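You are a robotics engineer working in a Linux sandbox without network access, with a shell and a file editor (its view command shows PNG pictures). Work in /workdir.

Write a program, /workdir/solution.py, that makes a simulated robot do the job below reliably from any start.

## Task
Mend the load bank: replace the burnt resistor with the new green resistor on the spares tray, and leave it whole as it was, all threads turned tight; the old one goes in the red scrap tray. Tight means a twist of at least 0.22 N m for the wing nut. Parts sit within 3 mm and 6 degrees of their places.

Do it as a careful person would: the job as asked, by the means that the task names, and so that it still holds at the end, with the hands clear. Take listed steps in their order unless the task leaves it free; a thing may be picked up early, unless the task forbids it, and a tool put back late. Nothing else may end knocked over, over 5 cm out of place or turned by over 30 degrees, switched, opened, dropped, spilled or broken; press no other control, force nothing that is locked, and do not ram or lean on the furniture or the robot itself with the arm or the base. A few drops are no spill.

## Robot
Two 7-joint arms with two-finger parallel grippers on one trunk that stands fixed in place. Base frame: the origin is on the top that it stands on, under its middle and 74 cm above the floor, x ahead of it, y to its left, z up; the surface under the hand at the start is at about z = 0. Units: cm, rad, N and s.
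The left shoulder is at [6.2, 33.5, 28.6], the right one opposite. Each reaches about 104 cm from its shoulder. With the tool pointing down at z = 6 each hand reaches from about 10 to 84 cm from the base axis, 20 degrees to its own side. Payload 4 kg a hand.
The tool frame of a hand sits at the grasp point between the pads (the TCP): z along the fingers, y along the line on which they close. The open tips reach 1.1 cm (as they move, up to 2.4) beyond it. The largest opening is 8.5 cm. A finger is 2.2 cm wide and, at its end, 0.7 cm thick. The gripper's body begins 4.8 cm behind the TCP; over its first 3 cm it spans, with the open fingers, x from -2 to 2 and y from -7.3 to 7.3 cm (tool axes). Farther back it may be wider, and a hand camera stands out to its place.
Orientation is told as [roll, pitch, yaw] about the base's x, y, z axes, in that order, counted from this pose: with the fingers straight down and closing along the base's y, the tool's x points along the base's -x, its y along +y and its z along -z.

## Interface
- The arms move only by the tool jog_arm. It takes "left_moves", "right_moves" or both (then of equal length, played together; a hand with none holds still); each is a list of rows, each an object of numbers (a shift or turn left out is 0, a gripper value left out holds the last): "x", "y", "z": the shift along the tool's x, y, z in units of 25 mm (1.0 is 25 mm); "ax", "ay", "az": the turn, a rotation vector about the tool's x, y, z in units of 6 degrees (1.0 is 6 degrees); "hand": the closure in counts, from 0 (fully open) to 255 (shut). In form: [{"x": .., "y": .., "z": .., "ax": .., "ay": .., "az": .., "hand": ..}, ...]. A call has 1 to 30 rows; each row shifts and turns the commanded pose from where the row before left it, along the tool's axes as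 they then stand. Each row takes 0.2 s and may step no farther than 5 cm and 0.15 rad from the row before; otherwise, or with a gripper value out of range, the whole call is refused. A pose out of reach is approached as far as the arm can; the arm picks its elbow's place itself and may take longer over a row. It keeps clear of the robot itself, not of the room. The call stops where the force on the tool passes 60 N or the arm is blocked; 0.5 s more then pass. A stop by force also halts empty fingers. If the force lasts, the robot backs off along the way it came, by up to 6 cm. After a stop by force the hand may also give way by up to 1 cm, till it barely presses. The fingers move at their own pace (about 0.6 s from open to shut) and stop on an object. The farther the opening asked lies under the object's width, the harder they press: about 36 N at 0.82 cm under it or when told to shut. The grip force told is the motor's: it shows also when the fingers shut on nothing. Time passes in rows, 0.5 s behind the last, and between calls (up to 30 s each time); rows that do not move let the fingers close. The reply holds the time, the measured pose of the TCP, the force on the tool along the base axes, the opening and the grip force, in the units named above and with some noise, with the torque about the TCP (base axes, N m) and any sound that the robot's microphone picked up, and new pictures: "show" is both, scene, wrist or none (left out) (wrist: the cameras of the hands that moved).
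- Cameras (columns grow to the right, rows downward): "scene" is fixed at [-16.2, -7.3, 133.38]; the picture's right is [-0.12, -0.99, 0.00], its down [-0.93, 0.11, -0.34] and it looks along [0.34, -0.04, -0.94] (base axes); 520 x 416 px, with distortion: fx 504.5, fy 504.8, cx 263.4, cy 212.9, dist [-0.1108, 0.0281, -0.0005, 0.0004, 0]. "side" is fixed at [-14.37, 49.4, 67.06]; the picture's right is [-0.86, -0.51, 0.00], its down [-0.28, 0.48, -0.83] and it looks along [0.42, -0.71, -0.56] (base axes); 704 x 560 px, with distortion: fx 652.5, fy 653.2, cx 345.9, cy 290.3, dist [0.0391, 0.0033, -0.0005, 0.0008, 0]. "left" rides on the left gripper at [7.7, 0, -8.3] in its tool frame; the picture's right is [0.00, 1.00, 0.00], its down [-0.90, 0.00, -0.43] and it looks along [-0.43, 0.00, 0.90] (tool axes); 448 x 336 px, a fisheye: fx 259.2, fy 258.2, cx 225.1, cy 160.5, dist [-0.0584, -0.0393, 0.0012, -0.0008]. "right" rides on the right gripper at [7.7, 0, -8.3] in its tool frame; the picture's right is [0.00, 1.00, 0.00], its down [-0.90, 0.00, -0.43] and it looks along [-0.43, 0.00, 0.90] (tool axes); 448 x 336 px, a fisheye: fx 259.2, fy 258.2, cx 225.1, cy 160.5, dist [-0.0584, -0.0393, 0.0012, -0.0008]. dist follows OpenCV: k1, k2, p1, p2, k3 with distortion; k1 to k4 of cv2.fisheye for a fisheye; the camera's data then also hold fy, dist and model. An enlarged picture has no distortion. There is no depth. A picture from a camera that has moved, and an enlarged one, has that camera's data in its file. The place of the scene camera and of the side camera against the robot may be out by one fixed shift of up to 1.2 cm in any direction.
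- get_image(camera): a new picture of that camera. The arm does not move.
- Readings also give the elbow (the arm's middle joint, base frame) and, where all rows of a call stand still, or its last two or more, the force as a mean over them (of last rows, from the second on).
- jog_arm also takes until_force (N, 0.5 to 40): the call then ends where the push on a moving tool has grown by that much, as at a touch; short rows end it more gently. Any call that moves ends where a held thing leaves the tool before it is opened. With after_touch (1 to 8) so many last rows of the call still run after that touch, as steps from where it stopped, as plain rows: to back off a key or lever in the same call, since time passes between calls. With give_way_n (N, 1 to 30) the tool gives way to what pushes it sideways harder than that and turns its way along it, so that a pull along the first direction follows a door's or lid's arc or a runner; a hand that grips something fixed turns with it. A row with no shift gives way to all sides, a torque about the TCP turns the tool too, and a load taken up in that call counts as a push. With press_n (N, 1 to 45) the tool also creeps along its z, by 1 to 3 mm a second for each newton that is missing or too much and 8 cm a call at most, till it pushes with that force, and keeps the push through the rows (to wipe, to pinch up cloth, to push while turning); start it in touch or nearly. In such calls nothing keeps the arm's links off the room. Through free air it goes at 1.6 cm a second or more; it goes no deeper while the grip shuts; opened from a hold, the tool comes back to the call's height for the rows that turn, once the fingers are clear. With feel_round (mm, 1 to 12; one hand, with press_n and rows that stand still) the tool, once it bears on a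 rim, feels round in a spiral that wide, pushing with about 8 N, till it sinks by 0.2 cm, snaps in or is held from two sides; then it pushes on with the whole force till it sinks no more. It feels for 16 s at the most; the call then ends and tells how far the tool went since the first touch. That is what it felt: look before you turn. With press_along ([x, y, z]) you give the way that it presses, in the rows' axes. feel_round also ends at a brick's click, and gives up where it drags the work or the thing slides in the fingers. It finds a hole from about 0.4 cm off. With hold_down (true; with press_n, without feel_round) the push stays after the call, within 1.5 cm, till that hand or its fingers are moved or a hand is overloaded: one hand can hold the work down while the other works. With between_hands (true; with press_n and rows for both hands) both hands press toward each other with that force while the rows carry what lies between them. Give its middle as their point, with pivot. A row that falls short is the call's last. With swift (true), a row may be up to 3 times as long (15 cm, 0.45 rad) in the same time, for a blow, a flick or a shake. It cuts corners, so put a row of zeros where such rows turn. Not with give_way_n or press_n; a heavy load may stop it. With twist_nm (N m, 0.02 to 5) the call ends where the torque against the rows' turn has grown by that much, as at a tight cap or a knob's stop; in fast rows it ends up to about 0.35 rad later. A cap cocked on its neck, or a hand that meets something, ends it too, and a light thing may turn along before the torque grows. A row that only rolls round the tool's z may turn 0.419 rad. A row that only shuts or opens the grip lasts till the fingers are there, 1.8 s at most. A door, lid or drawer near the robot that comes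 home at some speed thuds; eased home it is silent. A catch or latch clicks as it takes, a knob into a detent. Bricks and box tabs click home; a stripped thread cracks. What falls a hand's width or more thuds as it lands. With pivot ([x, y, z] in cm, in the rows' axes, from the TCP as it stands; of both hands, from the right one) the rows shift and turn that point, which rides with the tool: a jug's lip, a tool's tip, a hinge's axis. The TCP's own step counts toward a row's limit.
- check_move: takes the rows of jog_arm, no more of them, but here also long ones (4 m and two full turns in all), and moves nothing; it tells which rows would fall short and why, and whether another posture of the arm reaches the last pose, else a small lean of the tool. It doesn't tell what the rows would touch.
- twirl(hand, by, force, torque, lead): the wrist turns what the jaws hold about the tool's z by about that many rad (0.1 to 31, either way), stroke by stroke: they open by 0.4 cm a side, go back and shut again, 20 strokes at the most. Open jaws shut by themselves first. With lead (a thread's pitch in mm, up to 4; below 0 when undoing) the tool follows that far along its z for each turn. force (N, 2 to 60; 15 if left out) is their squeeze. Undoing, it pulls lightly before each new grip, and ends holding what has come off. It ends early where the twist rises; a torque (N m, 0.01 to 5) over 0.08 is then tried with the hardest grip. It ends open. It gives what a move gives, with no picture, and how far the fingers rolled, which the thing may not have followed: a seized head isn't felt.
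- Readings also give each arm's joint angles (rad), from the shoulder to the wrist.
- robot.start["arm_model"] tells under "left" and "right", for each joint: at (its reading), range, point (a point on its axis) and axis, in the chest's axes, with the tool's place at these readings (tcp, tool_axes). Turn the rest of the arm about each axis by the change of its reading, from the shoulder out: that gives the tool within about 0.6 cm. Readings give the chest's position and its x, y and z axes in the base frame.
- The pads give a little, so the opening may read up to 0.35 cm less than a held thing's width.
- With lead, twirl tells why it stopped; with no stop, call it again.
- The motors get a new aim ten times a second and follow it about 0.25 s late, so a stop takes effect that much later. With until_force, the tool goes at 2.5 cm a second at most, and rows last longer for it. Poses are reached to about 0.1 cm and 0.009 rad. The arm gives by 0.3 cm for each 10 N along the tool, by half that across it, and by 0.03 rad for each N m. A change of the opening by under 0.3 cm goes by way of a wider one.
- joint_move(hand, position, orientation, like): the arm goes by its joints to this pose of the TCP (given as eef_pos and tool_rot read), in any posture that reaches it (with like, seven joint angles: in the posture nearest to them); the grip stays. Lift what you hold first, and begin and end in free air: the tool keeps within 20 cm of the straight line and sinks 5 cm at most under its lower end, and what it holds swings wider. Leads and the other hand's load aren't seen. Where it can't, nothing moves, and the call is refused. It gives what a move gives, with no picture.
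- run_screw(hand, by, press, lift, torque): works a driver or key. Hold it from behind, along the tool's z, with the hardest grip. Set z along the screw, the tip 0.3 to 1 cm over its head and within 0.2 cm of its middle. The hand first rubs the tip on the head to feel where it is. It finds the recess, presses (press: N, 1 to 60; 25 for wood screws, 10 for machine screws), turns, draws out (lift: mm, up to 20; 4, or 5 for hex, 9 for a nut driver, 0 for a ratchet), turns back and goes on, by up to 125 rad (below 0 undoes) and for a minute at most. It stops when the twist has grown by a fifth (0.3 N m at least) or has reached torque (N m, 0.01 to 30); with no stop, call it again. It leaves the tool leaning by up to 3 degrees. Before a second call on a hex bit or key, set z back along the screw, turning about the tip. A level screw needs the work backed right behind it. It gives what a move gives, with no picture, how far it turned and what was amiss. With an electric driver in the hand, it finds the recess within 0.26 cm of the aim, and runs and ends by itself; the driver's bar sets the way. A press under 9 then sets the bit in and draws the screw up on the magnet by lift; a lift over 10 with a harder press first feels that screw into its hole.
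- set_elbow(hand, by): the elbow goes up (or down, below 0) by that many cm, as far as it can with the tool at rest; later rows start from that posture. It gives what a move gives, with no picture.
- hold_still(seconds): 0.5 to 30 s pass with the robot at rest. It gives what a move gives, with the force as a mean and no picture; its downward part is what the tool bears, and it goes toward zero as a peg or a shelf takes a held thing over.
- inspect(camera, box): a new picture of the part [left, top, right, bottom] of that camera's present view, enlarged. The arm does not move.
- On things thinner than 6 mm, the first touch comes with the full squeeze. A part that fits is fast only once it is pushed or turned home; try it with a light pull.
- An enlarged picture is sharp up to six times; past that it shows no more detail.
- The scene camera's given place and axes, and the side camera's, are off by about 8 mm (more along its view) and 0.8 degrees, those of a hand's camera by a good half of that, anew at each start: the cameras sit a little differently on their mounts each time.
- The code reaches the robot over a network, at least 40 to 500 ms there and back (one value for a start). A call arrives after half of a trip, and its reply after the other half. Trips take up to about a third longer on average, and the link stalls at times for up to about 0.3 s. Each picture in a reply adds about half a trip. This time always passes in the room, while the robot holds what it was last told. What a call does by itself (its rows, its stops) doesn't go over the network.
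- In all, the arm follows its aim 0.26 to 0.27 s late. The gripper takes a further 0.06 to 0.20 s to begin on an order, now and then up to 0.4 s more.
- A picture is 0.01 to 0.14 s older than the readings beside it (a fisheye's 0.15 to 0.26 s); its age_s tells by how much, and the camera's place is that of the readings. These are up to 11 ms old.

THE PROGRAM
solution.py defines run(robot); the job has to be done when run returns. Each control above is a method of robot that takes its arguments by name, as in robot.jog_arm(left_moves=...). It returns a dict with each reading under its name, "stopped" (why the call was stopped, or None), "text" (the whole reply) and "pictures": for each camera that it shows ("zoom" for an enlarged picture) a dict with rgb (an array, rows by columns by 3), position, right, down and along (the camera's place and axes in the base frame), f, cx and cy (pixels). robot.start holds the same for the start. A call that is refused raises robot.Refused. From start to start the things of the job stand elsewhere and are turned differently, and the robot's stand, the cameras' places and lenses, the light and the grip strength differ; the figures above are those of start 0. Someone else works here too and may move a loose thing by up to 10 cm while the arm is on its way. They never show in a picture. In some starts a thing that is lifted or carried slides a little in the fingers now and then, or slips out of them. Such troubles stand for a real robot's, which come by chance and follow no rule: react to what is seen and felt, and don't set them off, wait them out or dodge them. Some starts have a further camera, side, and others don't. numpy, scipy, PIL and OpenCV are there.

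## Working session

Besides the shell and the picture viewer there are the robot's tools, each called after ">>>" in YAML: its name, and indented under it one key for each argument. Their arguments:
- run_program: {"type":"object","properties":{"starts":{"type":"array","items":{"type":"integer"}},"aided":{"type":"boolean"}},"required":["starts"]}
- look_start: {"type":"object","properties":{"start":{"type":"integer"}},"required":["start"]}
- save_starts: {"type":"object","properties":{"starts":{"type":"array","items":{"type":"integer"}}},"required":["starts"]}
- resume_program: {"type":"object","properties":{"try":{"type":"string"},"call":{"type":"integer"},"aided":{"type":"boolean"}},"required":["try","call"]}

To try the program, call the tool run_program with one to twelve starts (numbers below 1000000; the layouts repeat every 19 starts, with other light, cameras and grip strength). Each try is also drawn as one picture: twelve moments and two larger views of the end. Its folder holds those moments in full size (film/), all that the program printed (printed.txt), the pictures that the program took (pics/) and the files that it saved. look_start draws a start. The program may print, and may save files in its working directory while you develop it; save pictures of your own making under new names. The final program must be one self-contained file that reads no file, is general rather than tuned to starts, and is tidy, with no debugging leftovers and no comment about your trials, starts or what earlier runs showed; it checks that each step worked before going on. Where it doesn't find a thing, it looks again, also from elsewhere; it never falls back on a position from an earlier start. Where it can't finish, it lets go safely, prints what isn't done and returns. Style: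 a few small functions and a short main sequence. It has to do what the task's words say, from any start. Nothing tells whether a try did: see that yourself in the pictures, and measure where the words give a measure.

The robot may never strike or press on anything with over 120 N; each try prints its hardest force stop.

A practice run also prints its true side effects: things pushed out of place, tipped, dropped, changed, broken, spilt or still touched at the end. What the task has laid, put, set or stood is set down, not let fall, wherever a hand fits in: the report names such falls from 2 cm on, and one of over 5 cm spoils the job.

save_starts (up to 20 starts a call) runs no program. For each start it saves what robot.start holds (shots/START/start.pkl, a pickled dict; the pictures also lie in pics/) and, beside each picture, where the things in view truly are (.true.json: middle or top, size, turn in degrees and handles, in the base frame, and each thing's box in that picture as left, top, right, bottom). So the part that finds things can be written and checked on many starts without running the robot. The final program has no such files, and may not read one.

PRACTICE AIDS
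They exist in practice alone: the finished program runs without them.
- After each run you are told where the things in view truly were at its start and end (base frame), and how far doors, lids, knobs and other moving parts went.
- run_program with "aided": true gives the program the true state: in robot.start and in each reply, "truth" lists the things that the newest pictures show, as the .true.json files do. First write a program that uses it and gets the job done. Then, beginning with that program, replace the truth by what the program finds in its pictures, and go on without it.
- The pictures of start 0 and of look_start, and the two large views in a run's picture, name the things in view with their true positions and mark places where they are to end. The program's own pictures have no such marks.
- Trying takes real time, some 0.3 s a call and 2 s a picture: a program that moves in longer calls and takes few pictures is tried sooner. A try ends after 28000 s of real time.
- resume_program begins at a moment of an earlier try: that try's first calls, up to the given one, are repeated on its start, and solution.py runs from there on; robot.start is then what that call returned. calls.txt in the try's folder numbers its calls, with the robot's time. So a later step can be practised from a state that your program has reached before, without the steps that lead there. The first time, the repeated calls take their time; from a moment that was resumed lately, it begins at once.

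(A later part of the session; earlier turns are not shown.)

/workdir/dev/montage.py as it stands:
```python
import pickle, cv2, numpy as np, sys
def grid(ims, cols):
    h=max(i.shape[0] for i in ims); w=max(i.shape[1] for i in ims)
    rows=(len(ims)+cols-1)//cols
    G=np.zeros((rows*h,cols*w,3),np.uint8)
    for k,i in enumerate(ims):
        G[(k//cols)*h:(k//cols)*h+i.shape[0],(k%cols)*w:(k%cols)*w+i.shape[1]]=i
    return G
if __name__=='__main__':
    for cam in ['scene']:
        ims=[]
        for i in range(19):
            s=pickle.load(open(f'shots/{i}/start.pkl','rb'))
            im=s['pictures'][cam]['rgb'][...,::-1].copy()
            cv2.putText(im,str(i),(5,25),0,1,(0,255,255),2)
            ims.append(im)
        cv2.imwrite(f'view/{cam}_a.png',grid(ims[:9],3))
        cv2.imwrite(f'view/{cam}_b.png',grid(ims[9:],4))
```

View /workdir/view/scene_a.png

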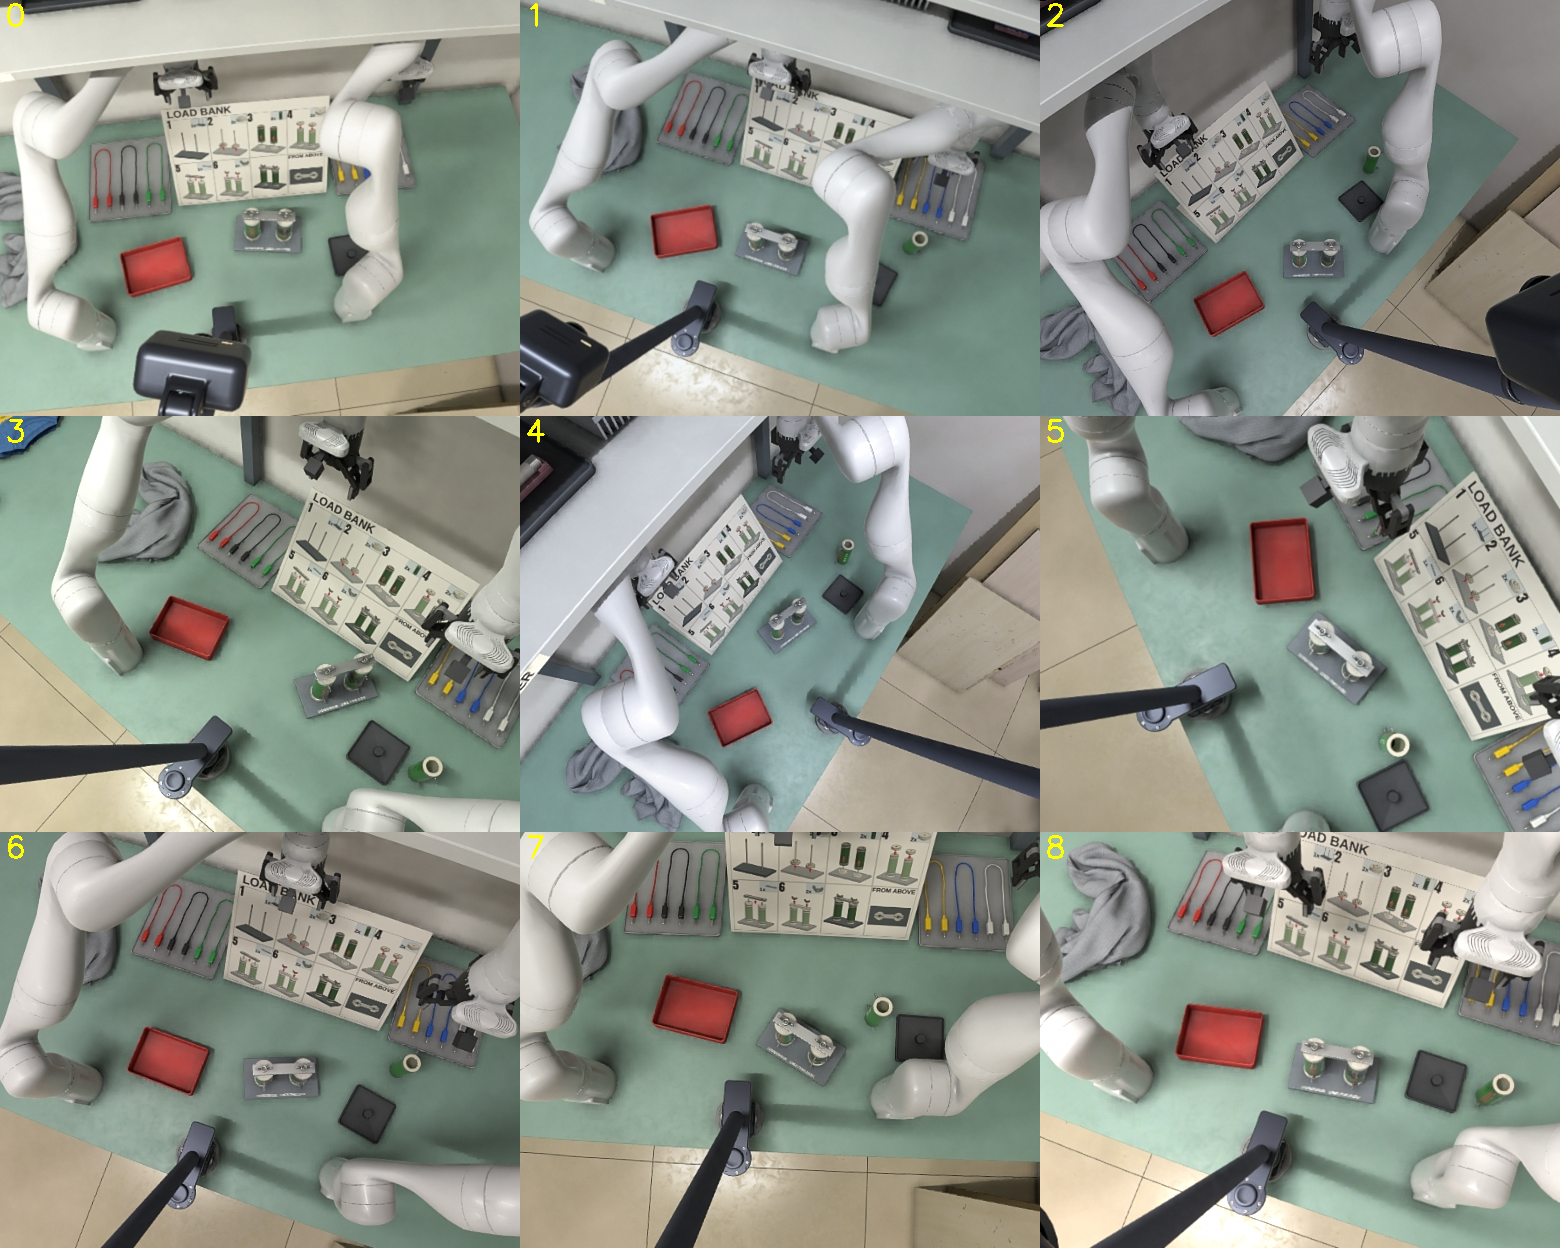

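View /workdir/view/scene_b.png

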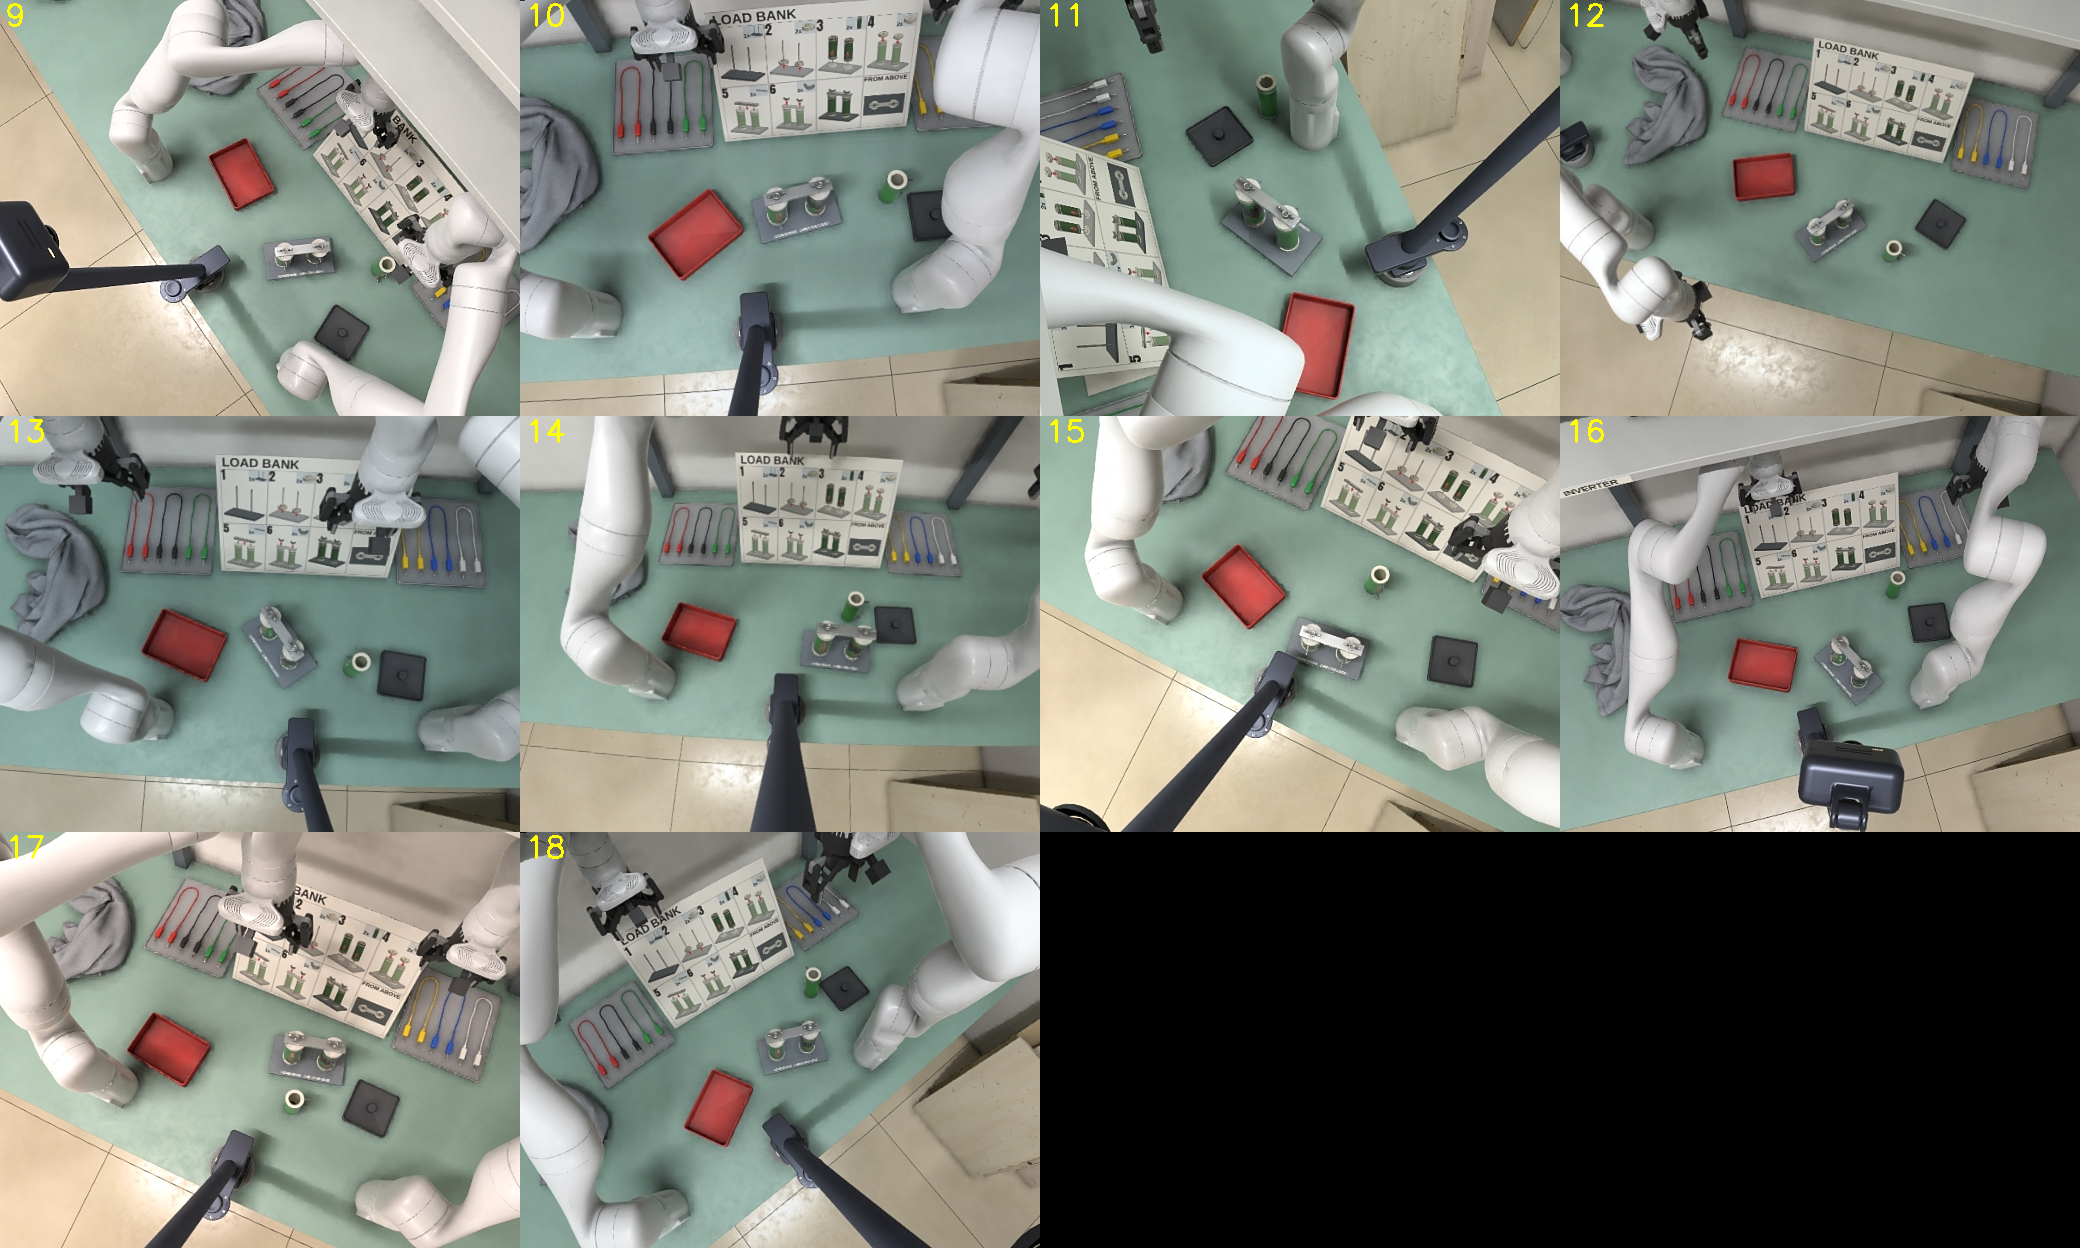

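```bash
cd /workdir; cat > solution.py <<'E'
import numpy as np, cv2, pickle, time, os
from scipy.spatial.transform import Rotation as Rot
R0=np.diag([-1.,1,-1])
def rot(rpy): return Rot.from_euler('xyz',rpy).as_matrix()@R0
def run(robot):
    s=robot.start
    print(os.getcwd(), dir(robot))
    print(s.get('truth'))
    r=robot.inspect(camera='side',box=[250,240,390,420]); print(r['text']); print({k:v for k,v in r['pictures']['zoom'].items() if k!='rgb'}, r['pictures']['zoom']['rgb'].shape)
    r=robot.inspect(camera='scene',box=[160,95,335,210])
    r=robot.inspect(camera='scene',box=[160,145,250,210])
    r=robot.inspect(camera='scene',box=[245,140,335,205])
    r=robot.inspect(camera='scene',box=[160,100,250,165])
    r=robot.inspect(camera='scene',box=[245,95,335,160])
    r=robot.inspect(camera='scene',box=[225,195,310,260])
    r=robot.joint_move(hand='right',position=[30,-14,32],orientation=[0,0,0]); print(r['text'])
    r=robot.get_image(camera='right'); print(r['text'])
    r=robot.inspect(camera='right',box=[130,0,320,142])
    r=robot.check_move(right_moves=[{'z':5}]); print(r)
E
```

```text
(no output)
```

>>> run_program:
  starts: [0]
  aided: true

```text
start 0: the program ran to its end; ended at 5 s after 11 calls; force stops 0; side effects: none; picture: runs/002_start0/film.png
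truly, at the start (base frame, cm): load bank base middle [27.6, -13.7, 8.4], turned -99.0 degrees; ceramic bush middle [28.3, -9.5, 2.2], turned -99.0 degrees; green resistor middle [27.6, -9.4, 7.9], turned -99.0 degrees; ceramic bush middle [28.3, -9.5, 13.6], turned -99.0 degrees; ceramic bush middle [27.0, -17.8, 2.2], turned -99.0 degrees; green resistor middle [12.4, -42.9, 5.5], turned -81.0 degrees; ceramic bush middle [27.0, -17.8, 13.6], turned -99.0 degrees; clamp bar middle [27.6, -13.7, 15.0], turned -99.0 degrees; wing nut middle [28.3, -9.5, 16.4], turned -99.0 degrees; wing nut middle [27.0, -17.8, 16.4], turned -99.0 degrees; burnt resistor middle [26.3, -17.7, 7.9], turned -99.0 degrees; red scrap tray inside top [21.7, 17.3, 0.5], turned -80.0 degrees; load bank leaflet middle [48.3, -10.9, 13.3], turned -91.0 degrees; green patch lead middle [52.7, 16.6, 0.8]; green banana plug middle [42.2, 14.6, 1.2], turned -90.0 degrees; green banana plug middle [42.2, 18.6, 1.2], turned -90.0 degrees
truly, at the end (base frame, cm): load bank base middle [27.6, -13.7, 8.4], turned -99.0 degrees; ceramic bush middle [28.3, -9.5, 2.2], turned -99.0 degrees; green resistor middle [27.6, -9.4, 7.9], turned -99.0 degrees; ceramic bush middle [28.3, -9.5, 13.6], turned -99.0 degrees; ceramic bush middle [27.0, -17.8, 2.2], turned -99.0 degrees; green resistor middle [12.4, -42.9, 5.5], turned -81.0 degrees; ceramic bush middle [27.0, -17.8, 13.6], turned -99.0 degrees; clamp bar middle [27.6, -13.7, 15.0], turned -99.0 degrees; wing nut middle [28.3, -9.5, 16.4], turned -99.0 degrees; wing nut middle [27.0, -17.8, 16.4], turned -99.0 degrees; burnt resistor middle [26.3, -17.7, 7.9], turned -99.0 degrees; red scrap tray inside top [21.7, 17.3, 0.5], turned -80.0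 degrees; load bank leaflet middle [48.3, -10.9, 13.3], turned -91.0 degrees; green patch lead middle [52.7, 16.6, 0.8]; green banana plug middle [42.2, 14.6, 1.2], turned -90.0 degrees; green banana plug middle [42.2, 18.6, 1.2], turned -90.0 degrees
th: 8.51
right_grasp_force: 0.0
right_joint angles: [1.789, 0.787, 2.128, 1.84, -0.656, 1.747, -2.772]
right_elbow: [0.72, -2.94, 58.19]
chest position: [0.01, -0.0, 28.59]
chest axes: [[1.0, 0.0, 0.0], [0.0, 1.0, 0.0], [0.0, 0.0, 1.0]]
taken
{'stopped': None, 'text': 'every row is in reach', 'every row is in reach': '', 'truth': [{'name': 'load bank base', 'centre': [27.6, -13.7, 8.4], 'size': [18.0, 10.0, 16.8], 'yaw': -99.0, 'tilt': 0, 'foot_top_z': [0.0, 16.8]}, {'name': 'ceramic bush', 'centre': [28.3, -9.5, 2.2], 'size': [4.4, 4.4, 1.8], 'yaw': -99.0, 'tilt': 0, 'foot_top_z': [1.3, 3.1]}, {'name': 'green resistor', 'centre': [27.6, -9.4, 7.9], 'size': [4.0, 5.4, 11.0], 'yaw': -99.0, 'tilt': 0, 'foot_top_z': [2.4, 13.4]}, {'name': 'ceramic bush', 'centre': [28.3, -9.5, 13.6], 'size': [4.4, 4.4, 1.8], 'yaw': -99.0, 'tilt': 180, 'foot_top_z': [12.7, 14.5]}, {'name': 'ceramic bush', 'centre': [27.0, -17.8, 2.2], 'size': [4.4, 4.4, 1.8], 'yaw': -99.0, 'tilt': 0, 'foot_top_z': [1.3, 3.1]}, {'name': 'green resistor', 'centre': [12.4, -42.9, 5.5], 'size': [4.0, 5.4, 11.0], 'yaw': -81.0, 'tilt': 0, 'foot_top_z': [0.0, 11.0]}, {'name': 'ceramic bush', 'centre': [27.0, -17.8, 13.6], 'size': [4.4, 4.4, 1.8], 'yaw': -99.0, 'tilt': 180, 'foot_top_z': [12.7, 14.5]}, {'name': 'clamp bar', 'centre': [27.6, -13.7, 15.0], 'size': [13.2, 2.2, 1.0], 'yaw': -99.0, 'tilt': 0, 'foot_top_z': [14.5, 15.5]}, {'name': 'wing nut', 'centre': [28.3, -9.5, 16.4], 'size': [3.6, 1.4, 1.8], 'yaw': -99.0, 'tilt': 0, 'foot_top_z': [15.5, 17.3]}, {'name':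 'wing nut', 'centre': [27.0, -17.8, 16.4], 'size': [3.6, 1.4, 1.8], 'yaw': -99.0, 'tilt': 0, 'foot_top_z': [15.5, 17.3]}, {'name': 'burnt resistor', 'centre': [26.3, -17.7, 7.9], 'size': [4.0, 5.4, 11.0], 'yaw': -99.0, 'tilt': 0, 'foot_top_z': [2.4, 13.4]}, {'name': 'red scrap tray inside', 'top': [21.7, 17.3, 0.5], 'size': [16.0, 11.0], 'yaw': -80.0}, {'name': 'load bank leaflet', 'centre': [48.3, -10.9, 13.3], 'size': [42.0, 19.3, 26.5], 'yaw': -91.0, 'tilt': 0, 'foot_top_z': [0.0, 26.5]}, {'name': 'green patch lead', 'centre': [52.7, 16.6, 0.8], 'corners': [[44.9, 14.6, 1.2], [59.5, 15.2, 0.7], [59.5, 17.9, 0.7], [44.9, 18.6, 1.2]], 'top_z': 1.2}, {'name': 'green banana plug', 'centre': [42.2, 14.6, 1.2], 'size': [1.3, 1.3, 5.6], 'yaw': -90.0, 'tilt': 90, 'foot_top_z': [0.5, 1.8]}, {'name': 'green banana plug', 'centre': [42.2, 18.6, 1.2], 'size': [1.3, 1.3, 5.6], 'yaw': -90.0, 'tilt': 90, 'foot_top_z': [0.5, 1.8]}], 'pictures': {}}
```

```bash
cd /workdir; ls -R runs; cut -c1-400 runs/002_start0/printed.txt; cat runs/002_start0/calls.txt
```

```text
runs:
002_start0

runs/002_start0:
calls.txt
film
film.png
pics
printed.txt
solution.py

runs/002_start0/film:
00_0s.png
01_0s.png
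02_0s.png
03_0s.png
04_0s.png
05_0s.png
06_5s.png
07_5s.png
08_5s.png
09_5s.png
10_5s.png
11_5s.png

runs/002_start0/pics:
000_left.json
000_left.png
000_right.json
000_right.png
000_scene.json
000_scene.png
000_side.json
000_side.png
001_zoom.json
001_zoom.png
002_zoom.json
002_zoom.png
003_zoom.json
003_zoom.png
004_zoom.json
004_zoom.png
005_zoom.json
005_zoom.png
006_zoom.json
006_zoom.png
007_zoom.json
007_zoom.png
009_right.json
009_right.png
010_zoom.json
010_zoom.png
/workdir/runs/002_start0 ['Refused', '__class__', '__delattr__', '__dict__', '__dir__', '__doc__', '__eq__', '__firstlineno__', '__format__', '__ge__', '__getattr__', '__getattribute__', '__getstate__', '__gt__', '__hash__', '__init__', '__init_subclass__', '__le__', '__lt__', '__module__', '__ne__', '__new__', '__reduce__', '__reduce_ex__', '__repr__', '__setattr__', '__sizeof__', '__static_attri
[{'name': 'load bank base', 'centre': [27.6, -13.7, 8.4], 'size': [18.0, 10.0, 16.8], 'yaw': -99.0, 'tilt': 0, 'foot_top_z': [0.0, 16.8]}, {'name': 'ceramic bush', 'centre': [28.3, -9.5, 2.2], 'size': [4.4, 4.4, 1.8], 'yaw': -99.0, 'tilt': 0, 'foot_top_z': [1.3, 3.1]}, {'name': 'green resistor', 'centre': [27.6, -9.4, 7.9], 'size': [4.0, 5.4, 11.0], 'yaw': -99.0, 'tilt': 0, 'foot_top_z': [2.4, 13.
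3.14 times; it has an f, cx and cy of its own
{'position': array([-14.37,  49.4 ,  67.06]), 'right': array([-0.8598, -0.5107,  0.    ]), 'down': array([-0.2839,  0.4781, -0.8312]), 'along': array([ 0.4244, -0.7146, -0.556 ]), 'f': 2045.6, 'cx': 433.1, 'cy': 157.5, 'age_s': 0.067} (563, 704, 3)
t: 4.6
left_eef_pos: [54.27, 2.61, 30.32]
left_tool_rot: [0.0, 0.0, -0.002]
left_force: [-0.3, 0.2, 0.0]
left_moment: [0.01, -0.01, 0.0]
left_grip_width: 8.51
left_grasp_force: 0.0
left_joint angles: [0.417, 0.679, -0.33, 0.929, 0.206, 1.56, 2.463]
left_elbow: [30.38, 23.0, 61.36]
right_eef_pos: [29.96, -13.96, 32.04]
right_tool_rot: [0.0, 0.002, -0.002]
right_force: [-0.2, 0.7, -0.1]
right_moment: [0.0, 0.01, 0.0]
right_grip_width: 8.51
right_grasp_force: 0.0
right_joint angles: [1.789, 0.787, 2.128, 1.84, -0.656, 1.747, -2.772]
right_elbow: [0.72, -2.94, 58.19]
chest position: [0.01, -0.0, 28.59]
chest axes: [[1.0, 0.0, 0.0], [0.0, 1.0, 0.0], [0.0, 0.0, 1.0]]
taken
{'stopped': None, 'text': 'every row is in reach', 'every row is in reach': '', 'truth': [{'name': 'load bank base', 'centre': [27.6, -13.7, 8.4], 'size': [18.0, 10.0, 16.8], 'yaw': -99.0, 'tilt': 0, 'foot_top_z': [0.0, 16.8]}, {'name': 'ceramic bush', 'centre': [28.3, -9.5, 2.2], 'size': [4.4, 4.4, 1.8], 'yaw': -99.0, 'tilt': 0, 'foot_top_z': [1.3, 3.1]}, {'name': 'green resistor', 'centre': [27.
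1 0.1 s inspect
2 0.2 s inspect
3 0.3 s inspect
4 0.4 s inspect
5 0.5 s inspect
6 0.6 s inspect
7 0.7 s inspect
8 4.6 s joint_move
9 4.6 s get_image
10 4.7 s inspect
11 4.8 s check_move
```

View /workdir/runs/002_start0/pics/001_zoom.png

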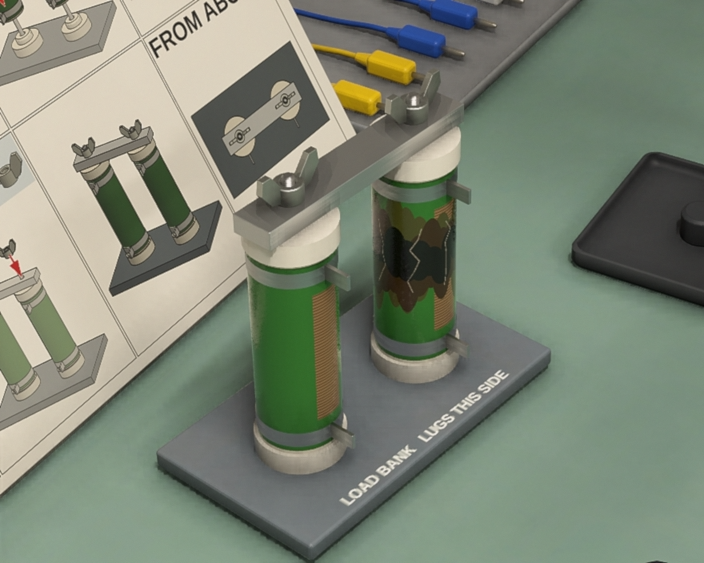

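```bash
cd /workdir; cat > dev/g.py <<'E'
import sys, cv2, numpy as np, os
sys.path.insert(0,os.path.dirname(__file__))
from montage import grid
out,cols=sys.argv[1],int(sys.argv[2]); fs=sys.argv[3:]
sc=float(os.environ.get('S',1))
ims=[]
for f in fs:
    im=cv2.imread(f)
    if sc!=1: im=cv2.resize(im,None,fx=sc,fy=sc,interpolation=cv2.INTER_CUBIC if sc>1 else cv2.INTER_AREA)
    p=f.split('/')
    cv2.putText(im,(p[-3] if len(p)>2 else '')+' '+p[-1][:-4],(3,14),0,.45,(0,255,255),1)
    ims.append(im)
cv2.imwrite('/workdir/view/'+out+'.png',grid(ims,cols))
E
python3 dev/g.py a 3 runs/002_start0/pics/00[2-7]_zoom.png; python3 dev/g.py b 2 runs/002_start0/pics/009_right.png runs/002_start0/pics/010_zoom.png; cat runs/002_start0/pics/010_zoom.json runs/002_start0/pics/009_right.json
```

```text
{"position": [22.39, -13.95, 40.37], "right": [0.0009, 1.0, -0.0009], "down": [0.9034, -0.0004, 0.4288], "along": [0.4288, -0.0012, -0.9034], "f": 467.4, "cx": 224.0, "cy": 430.6, "age_s": 0.242}{"position": [22.39, -13.95, 40.37], "right": [0.0009, 1.0, -0.0007], "down": [0.9033, -0.0005, 0.429], "along": [0.429, -0.0011, -0.9033], "f": 259.2, "cx": 225.1, "cy": 160.5, "fy": 258.2, "dist": [-0.0584, -0.0393, 0.0012, -0.0008], "model": "fisheye", "age_s": 0.228}
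```

View /workdir/view/a.png

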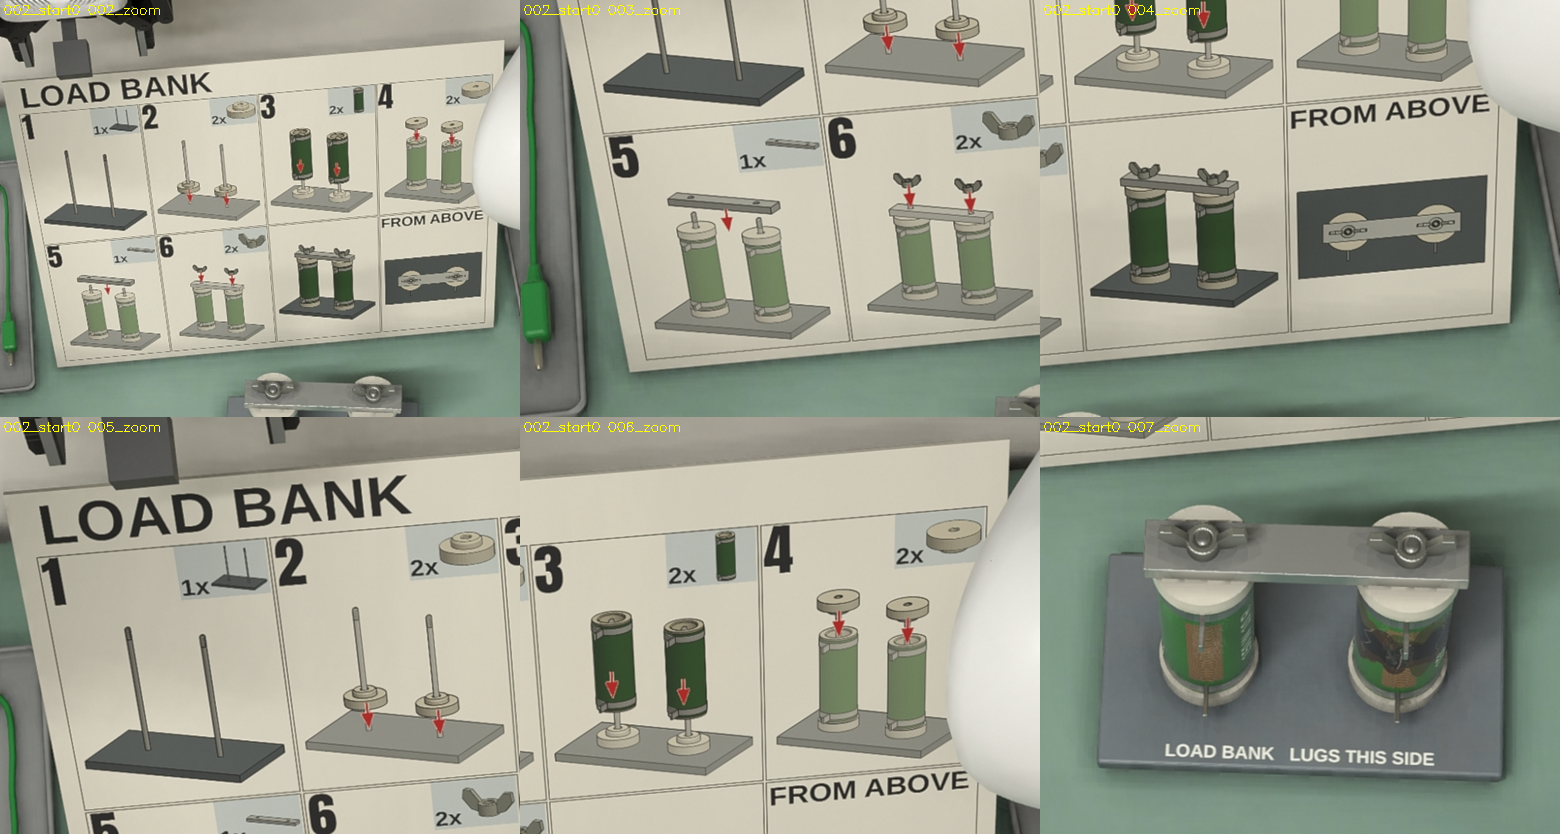

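View /workdir/view/b.png

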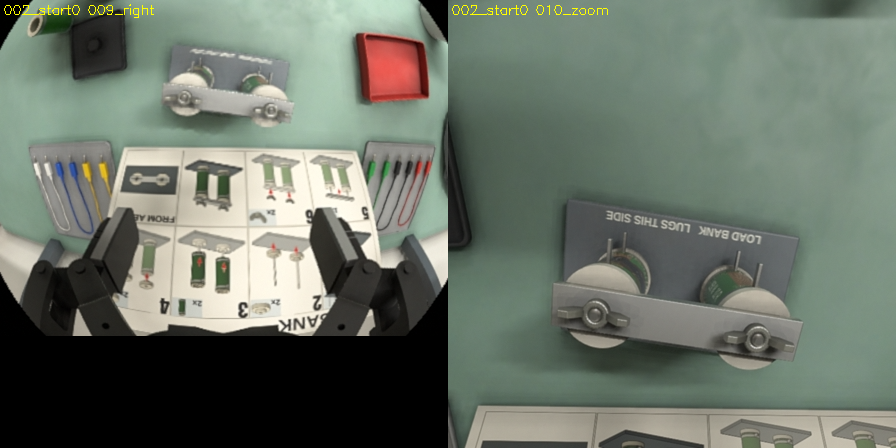

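```bash
cd /workdir; cat > dev/lib.py <<'E'
import numpy as np, cv2, pickle, time, os
from scipy.spatial.transform import Rotation as Rot
np.set_printoptions(precision=3, suppress=True, linewidth=200)
R0=np.diag([-1.,1,-1])
def rot(rpy): return Rot.from_euler('xyz',rpy).as_matrix()@R0
def down(yaw): return rot([0,0,yaw])
def counts(w): return float(np.clip(255*(1-w/8.5),0,255))
class Arm:
    def __init__(s,robot,side='right'):
        s.robot=robot; s.side=side; s.r=robot.start; s.t0=time.time()
    def g(s,k): return np.array(s.r[s.side+'_'+k])
    @property
    def p(s): return s.g('eef_pos')
    @property
    def R(s): return rot(s.g('tool_rot'))
    def show(s,tag):
        extra=[l for l in s.r['text'].split('\n') if not l.startswith(('left_','right_','chest','t:'))]
        print(f"[{time.time()-s.t0:.0f}] t={s.r.get('t')} {tag}: p={s.p} rot={s.g('tool_rot')} F={s.g('force')} M={s.g('moment')} w={s.g('grip_width')} gf={s.g('grasp_force')} j7={s.g('joint angles')[6]} stop={s.r['stopped']} {extra}",flush=True)
    def jog(s,rows,**k):
        s.r=s.robot.jog_arm(**{s.side+'_moves':rows},**k); return s.r
    def rows(s,p,R,step=3.0,turn=0.14,n=None):
        p0,Ra=s.p,s.R
        rv=Rot.from_matrix(Ra.T@R).as_rotvec(); d=np.array(p)-p0
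        n=n or int(max(1,np.ceil(np.linalg.norm(d)/step),np.ceil(np.linalg.norm(rv)/turn)))
        out=[]
        for i in range(n):
            Ri=Ra@Rot.from_rotvec(rv*i/n).as_matrix()
            v=Ri.T@d/n/2.5; a=np.degrees(rv)/n/6
            out.append(dict(zip(['x','y','z','ax','ay','az'],map(float,[*v,*a]))))
        return out
    def go(s,p,R=None,step=3.0,turn=0.14,**k):
        R=s.R if R is None else R
        rows=s.rows(p,R,step,turn)
        for i in range(0,len(rows),30): s.jog(rows[i:i+30],**k)
        return s.r
    def fine(s,p,R=None):
        R=s.R if R is None else R
        s.go(p,R)
        for i in range(3):
            if np.linalg.norm(s.p-p)<0.03 and Rot.from_matrix(s.R.T@R).magnitude()<0.004: break
            s.go(p,R)
    def hand(s,c): return s.jog([{'hand':float(c)}])
    def jm(s,p,yaw,**k):
        s.r=s.robot.joint_move(hand=s.side,position=list(map(float,p)),orientation=[0,0,float(yaw)],**k)
    def twirl(s,**k): s.r=s.robot.twirl(hand=s.side,**k)
    def pic(s,cam=None): 
        r=s.robot.get_image(camera=cam or s.side); s.truth=r.get('truth'); return r['pictures'][cam or s.side]
    def zoom(s,box,cam=None):
        r=s.robot.inspect(camera=cam or s.side,box=[int(b) for b in box]); s.truth=r.get('truth'); return r['pictures']['zoom']
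    def tr(s,*names):
        for t in s.r.get('truth',[]):
            if any(n in t['name'] for n in names): print('      ',t['name'],t.get('centre'),t.get('yaw'),t.get('tilt'))
def things(r,name): return [t for t in r['truth'] if t['name']==name]
E
cat > solution.py <<'E'
import sys; sys.path.insert(0,'/workdir/dev')
from lib import *
def run(robot):
    a=Arm(robot); L=Arm(robot,'left')
    L.go([35,40,35]); L.show('park')
    a.r=L.r
    nut=things(robot.start,'wing nut')[1]
    c=np.array(nut['centre']); yaw=np.radians(nut['yaw']+90)
    a.go([c[0],c[1],32],down(yaw)); a.show('above')
    for w in (200,150,100,50,255,0):
        a.hand(w); a.show(f'hand {w}')
    a.hand(100)
    a.fine([c[0],c[1],21],down(yaw)); a.show('near'); a.pic(); a.zoom([150,150,300,262])
    a.fine([c[0],c[1],18.1],down(yaw)); a.show('at'); a.pic(); a.zoom([150,200,300,312]); a.zoom([290,220,390,300],'side')
    a.hand(175); a.show('grip'); a.zoom([150,200,300,312]); a.zoom([290,220,390,300],'side')
    a.twirl(by=-6.28,force=30,lead=-1.0); a.show('twirl'); a.tr('nut','base'); a.zoom([150,200,300,312])
    a.twirl(by=-6.28,force=30,lead=-1.0); a.show('twirl'); a.tr('nut','base'); a.zoom([150,200,300,312])
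E
```

```text
(no output)
```

>>> run_program:
  starts: [0]
  aided: true

```text
start 0: the program ran to its end; ended at 83 s after 29 calls; force stops 0; side effects: none; picture: runs/003_start0/film.png
truly, at the start (base frame, cm): load bank base middle [27.6, -13.7, 8.4], turned -99.0 degrees; ceramic bush middle [28.3, -9.5, 2.2], turned -99.0 degrees; green resistor middle [27.6, -9.4, 7.9], turned -99.0 degrees; ceramic bush middle [28.3, -9.5, 13.6], turned -99.0 degrees; ceramic bush middle [27.0, -17.8, 2.2], turned -99.0 degrees; green resistor middle [12.4, -42.9, 5.5], turned -81.0 degrees; ceramic bush middle [27.0, -17.8, 13.6], turned -99.0 degrees; clamp bar middle [27.6, -13.7, 15.0], turned -99.0 degrees; wing nut middle [28.3, -9.5, 16.4], turned -99.0 degrees; wing nut middle [27.0, -17.8, 16.4], turned -99.0 degrees; burnt resistor middle [26.3, -17.7, 7.9], turned -99.0 degrees; red scrap tray inside top [21.7, 17.3, 0.5], turned -80.0 degrees; load bank leaflet middle [48.3, -10.9, 13.3], turned -91.0 degrees; green patch lead middle [52.7, 16.6, 0.8]; green banana plug middle [42.2, 14.6, 1.2], turned -90.0 degrees; green banana plug middle [42.2, 18.6, 1.2], turned -90.0 degrees
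truly, at the end (base frame, cm): load bank base middle [27.2, -13.9, 8.4], turned -96.0 degrees; ceramic bush middle [27.6, -9.7, 2.2], turned -96.0 degrees; green resistor middle [26.9, -9.7, 7.9], turned -96.0 degrees; ceramic bush middle [27.6, -9.7, 13.6], turned -96.0 degrees; ceramic bush middle [26.8, -18.1, 2.2], turned -96.0 degrees; green resistor middle [12.4, -42.9, 5.5], turned -81.0 degrees; ceramic bush middle [26.8, -18.1, 13.6], turned -96.0 degrees; clamp bar middle [27.2, -13.9, 15.0], turned -96.0 degrees; wing nut middle [27.6, -9.7, 16.4], turned -96.0 degrees; wing nut middle [26.8, -18.1, 16.6], turned -100.0 degrees; burnt resistor middle [26.1, -18.0, 7.9], turned -96.0 degrees; red scrap tray inside top [21.7, 17.3, 0.5], turned -80.0 degrees; load bank leaflet middle [48.3, -10.9, 13.3], turned -91.0 degrees; spares tray middle [19.4, -35.4, 1.1], turned -88.0 degrees; yellow banana plug middle [42.2, -36.6, 1.2], turned -90.0 degrees; yellow banana plug middle [42.2, -40.6, 1.2], turned -90.0 degrees
 0.5 -0.2] M=[ 0.01 -0.01  0.  ] w=1.85 gf=0.0 j7=-2.857 stop=None ["right joints allow a turn about the tool's z of: [0.524, -6.283]"]
[12] t=11.1 hand 150: p=[ 26.9  -17.75  31.94] rot=[-0.003  0.    -0.157] F=[-1.4 -0.9  0.7] M=[0.01 0.01 0.02] w=3.54 gf=0.1 j7=-2.857 stop=None ["right joints allow a turn about the tool's z of: [0.524, -6.283]"]
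[13] t=12.1 hand 100: p=[ 26.9  -17.75  31.94] rot=[-0.003  0.    -0.157] F=[-0.5 -0.2  0.4] M=[ 0.01 -0.02  0.  ] w=5.18 gf=0.1 j7=-2.857 stop=None ["right joints allow a turn about the tool's z of: [0.524, -6.283]"]
[14] t=13.1 hand 50: p=[ 26.89 -17.75  31.94] rot=[-0.003  0.    -0.157] F=[ 0.8  1.1 -0.1] M=[0.01 0.02 0.03] w=6.85 gf=0.0 j7=-2.857 stop=None ["right joints allow a turn about the tool's z of: [0.524, -6.283]"]
[15] t=14.5 hand 255: p=[ 26.89 -17.75  31.93] rot=[-0.003  0.    -0.157] F=[-0.1  0.2 -0.3] M=[ 0.   -0.01  0.  ] w=0.0 gf=28.9 j7=-2.855 stop=None ["right joints allow a turn about the tool's z of: [0.524, -6.283]"]
[17] t=16.0 hand 0: p=[ 26.89 -17.75  31.93] rot=[-0.003  0.    -0.157] F=[-0.4  0.1 -1. ] M=[-0.01 -0.04 -0.01] w=8.5 gf=0.0 j7=-2.855 stop=None ["right joints allow a turn about the tool's z of: [0.524, -6.283]"]
[24] t=21.1 near: p=[ 26.96 -17.82  21.  ] rot=[-0.003 -0.003 -0.157] F=[-0.7 -0.7  1.1] M=[ 0.   -0.03 -0.03] w=5.23 gf=0.0 j7=-2.695 stop=None ["right joints allow a turn about the tool's z of: [0.873, -6.283]"]
[30] t=24.4 at: p=[ 27.03 -17.78  18.05] rot=[-0.005  0.    -0.157] F=[0.8 0.5 0.2] M=[0.02 0.02 0.  ] w=5.23 gf=0.1 j7=-2.655 stop=None ["right joints allow a turn about the tool's z of: [0.873, -6.283]"]
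[39] t=26.2 grip: p=[ 27.03 -17.82  18.05] rot=[ 0.002  0.    -0.152] F=[ 0.2  0.  -0.5] M=[ 0.01 -0.01 -0.01] w=3.53 gf=35.4 j7=-2.644 stop=None ["right joints allow a turn about the tool's z of: [0.873, -6.283]"]
[114] t=54.4 twirl: p=[ 26.18 -18.03  18.04] rot=[-0.004 -0.007  2.991] F=[-0.2  0.3 -0.9] M=[-0.01  0.04  0.01] w=5.19 gf=0.0 j7=-0.675 stop=None ['fingers rolled: -6.283', 'strokes: 3']
       load bank base [27.2, -13.9, 8.4] -96.0 0
       wing nut [27.6, -9.7, 16.4] -96.0 0
       wing nut [26.8, -18.1, 16.5] -100.0 0
[182] t=82.8 twirl: p=[ 26.8  -18.09  18.14] rot=[-0.007  0.012 -0.155] F=[-0.1  0.5  0.3] M=[-0.03  0.   -0.01] w=5.19 gf=0.1 j7=2.414 stop=None ['fingers rolled: -6.283', 'strokes: 3']
       load bank base [27.2, -13.9, 8.4] -96.0 0
       wing nut [27.6, -9.7, 16.4] -96.0 0
       wing nut [26.8, -18.1, 16.6] -100.0 0
```

```bash
cd /workdir; cat runs/003_start0/printed.txt | head -5; cat runs/003_start0/calls.txt | tr '\n' ';'; python3 dev/g.py a 3 $(ls runs/003_start0/pics/*.png | grep -v 000_)
```

```text
[5] t=4.7 park: p=[34.79 39.93 34.86] rot=[-0.003 -0.002 -0.002] F=[ 0.  -0.3 -0.2] M=[ 0.03  0.01 -0.01] w=8.51 gf=0.1 j7=3.026 stop=None ["left joints allow a turn about the tool's z of: [0.873, -6.283]"]
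[8] t=8.3 above: p=[ 26.86 -17.75  31.96] rot=[-0.006 -0.002 -0.152] F=[-0.7  0.3 -1.2] M=[-0.03 -0.01  0.  ] w=8.51 gf=0.1 j7=-2.854 stop=None ["right joints allow a turn about the tool's z of: [0.524, -6.283]"]
[11] t=9.9 hand 200: p=[ 26.9  -17.75  31.94] rot=[-0.003  0.    -0.157] F=[ 0.2  0.5 -0.2] M=[ 0.01 -0.01  0.  ] w=1.85 gf=0.0 j7=-2.857 stop=None ["right joints allow a turn about the tool's z of: [0.524, -6.283]"]
[12] t=11.1 hand 150: p=[ 26.9  -17.75  31.94] rot=[-0.003  0.    -0.157] F=[-1.4 -0.9  0.7] M=[0.01 0.01 0.02] w=3.54 gf=0.1 j7=-2.857 stop=None ["right joints allow a turn about the tool's z of: [0.524, -6.283]"]
[13] t=12.1 hand 100: p=[ 26.9  -17.75  31.94] rot=[-0.003  0.    -0.157] F=[-0.5 -0.2  0.4] M=[ 0.01 -0.02  0.  ] w=5.18 gf=0.1 j7=-2.857 stop=None ["right joints allow a turn about the tool's z of: [0.524, -6.283]"]
1 4.7 s jog_arm;2 8.3 s jog_arm;3 9.9 s jog_arm;4 11.1 s jog_arm;5 12.1 s jog_arm;6 13.1 s jog_arm;7 14.5 s jog_arm;8 16.0 s jog_arm;9 17.2 s jog_arm;10 18.8 s jog_arm;11 19.6 s jog_arm;12 20.4 s jog_arm;13 21.1 s jog_arm;14 21.2 s get_image;15 21.3 s inspect;16 22.1 s jog_arm;17 22.9 s jog_arm;18 23.6 s jog_arm;19 24.4 s jog_arm;20 24.5 s get_image;21 24.6 s inspect;22 24.7 s inspect;23 26.2 s jog_arm;24 26.3 s inspect;25 26.4 s inspect;26 54.4 s twirl;27 54.5 s inspect;28 82.8 s twirl;29 82.9 s inspect;
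```

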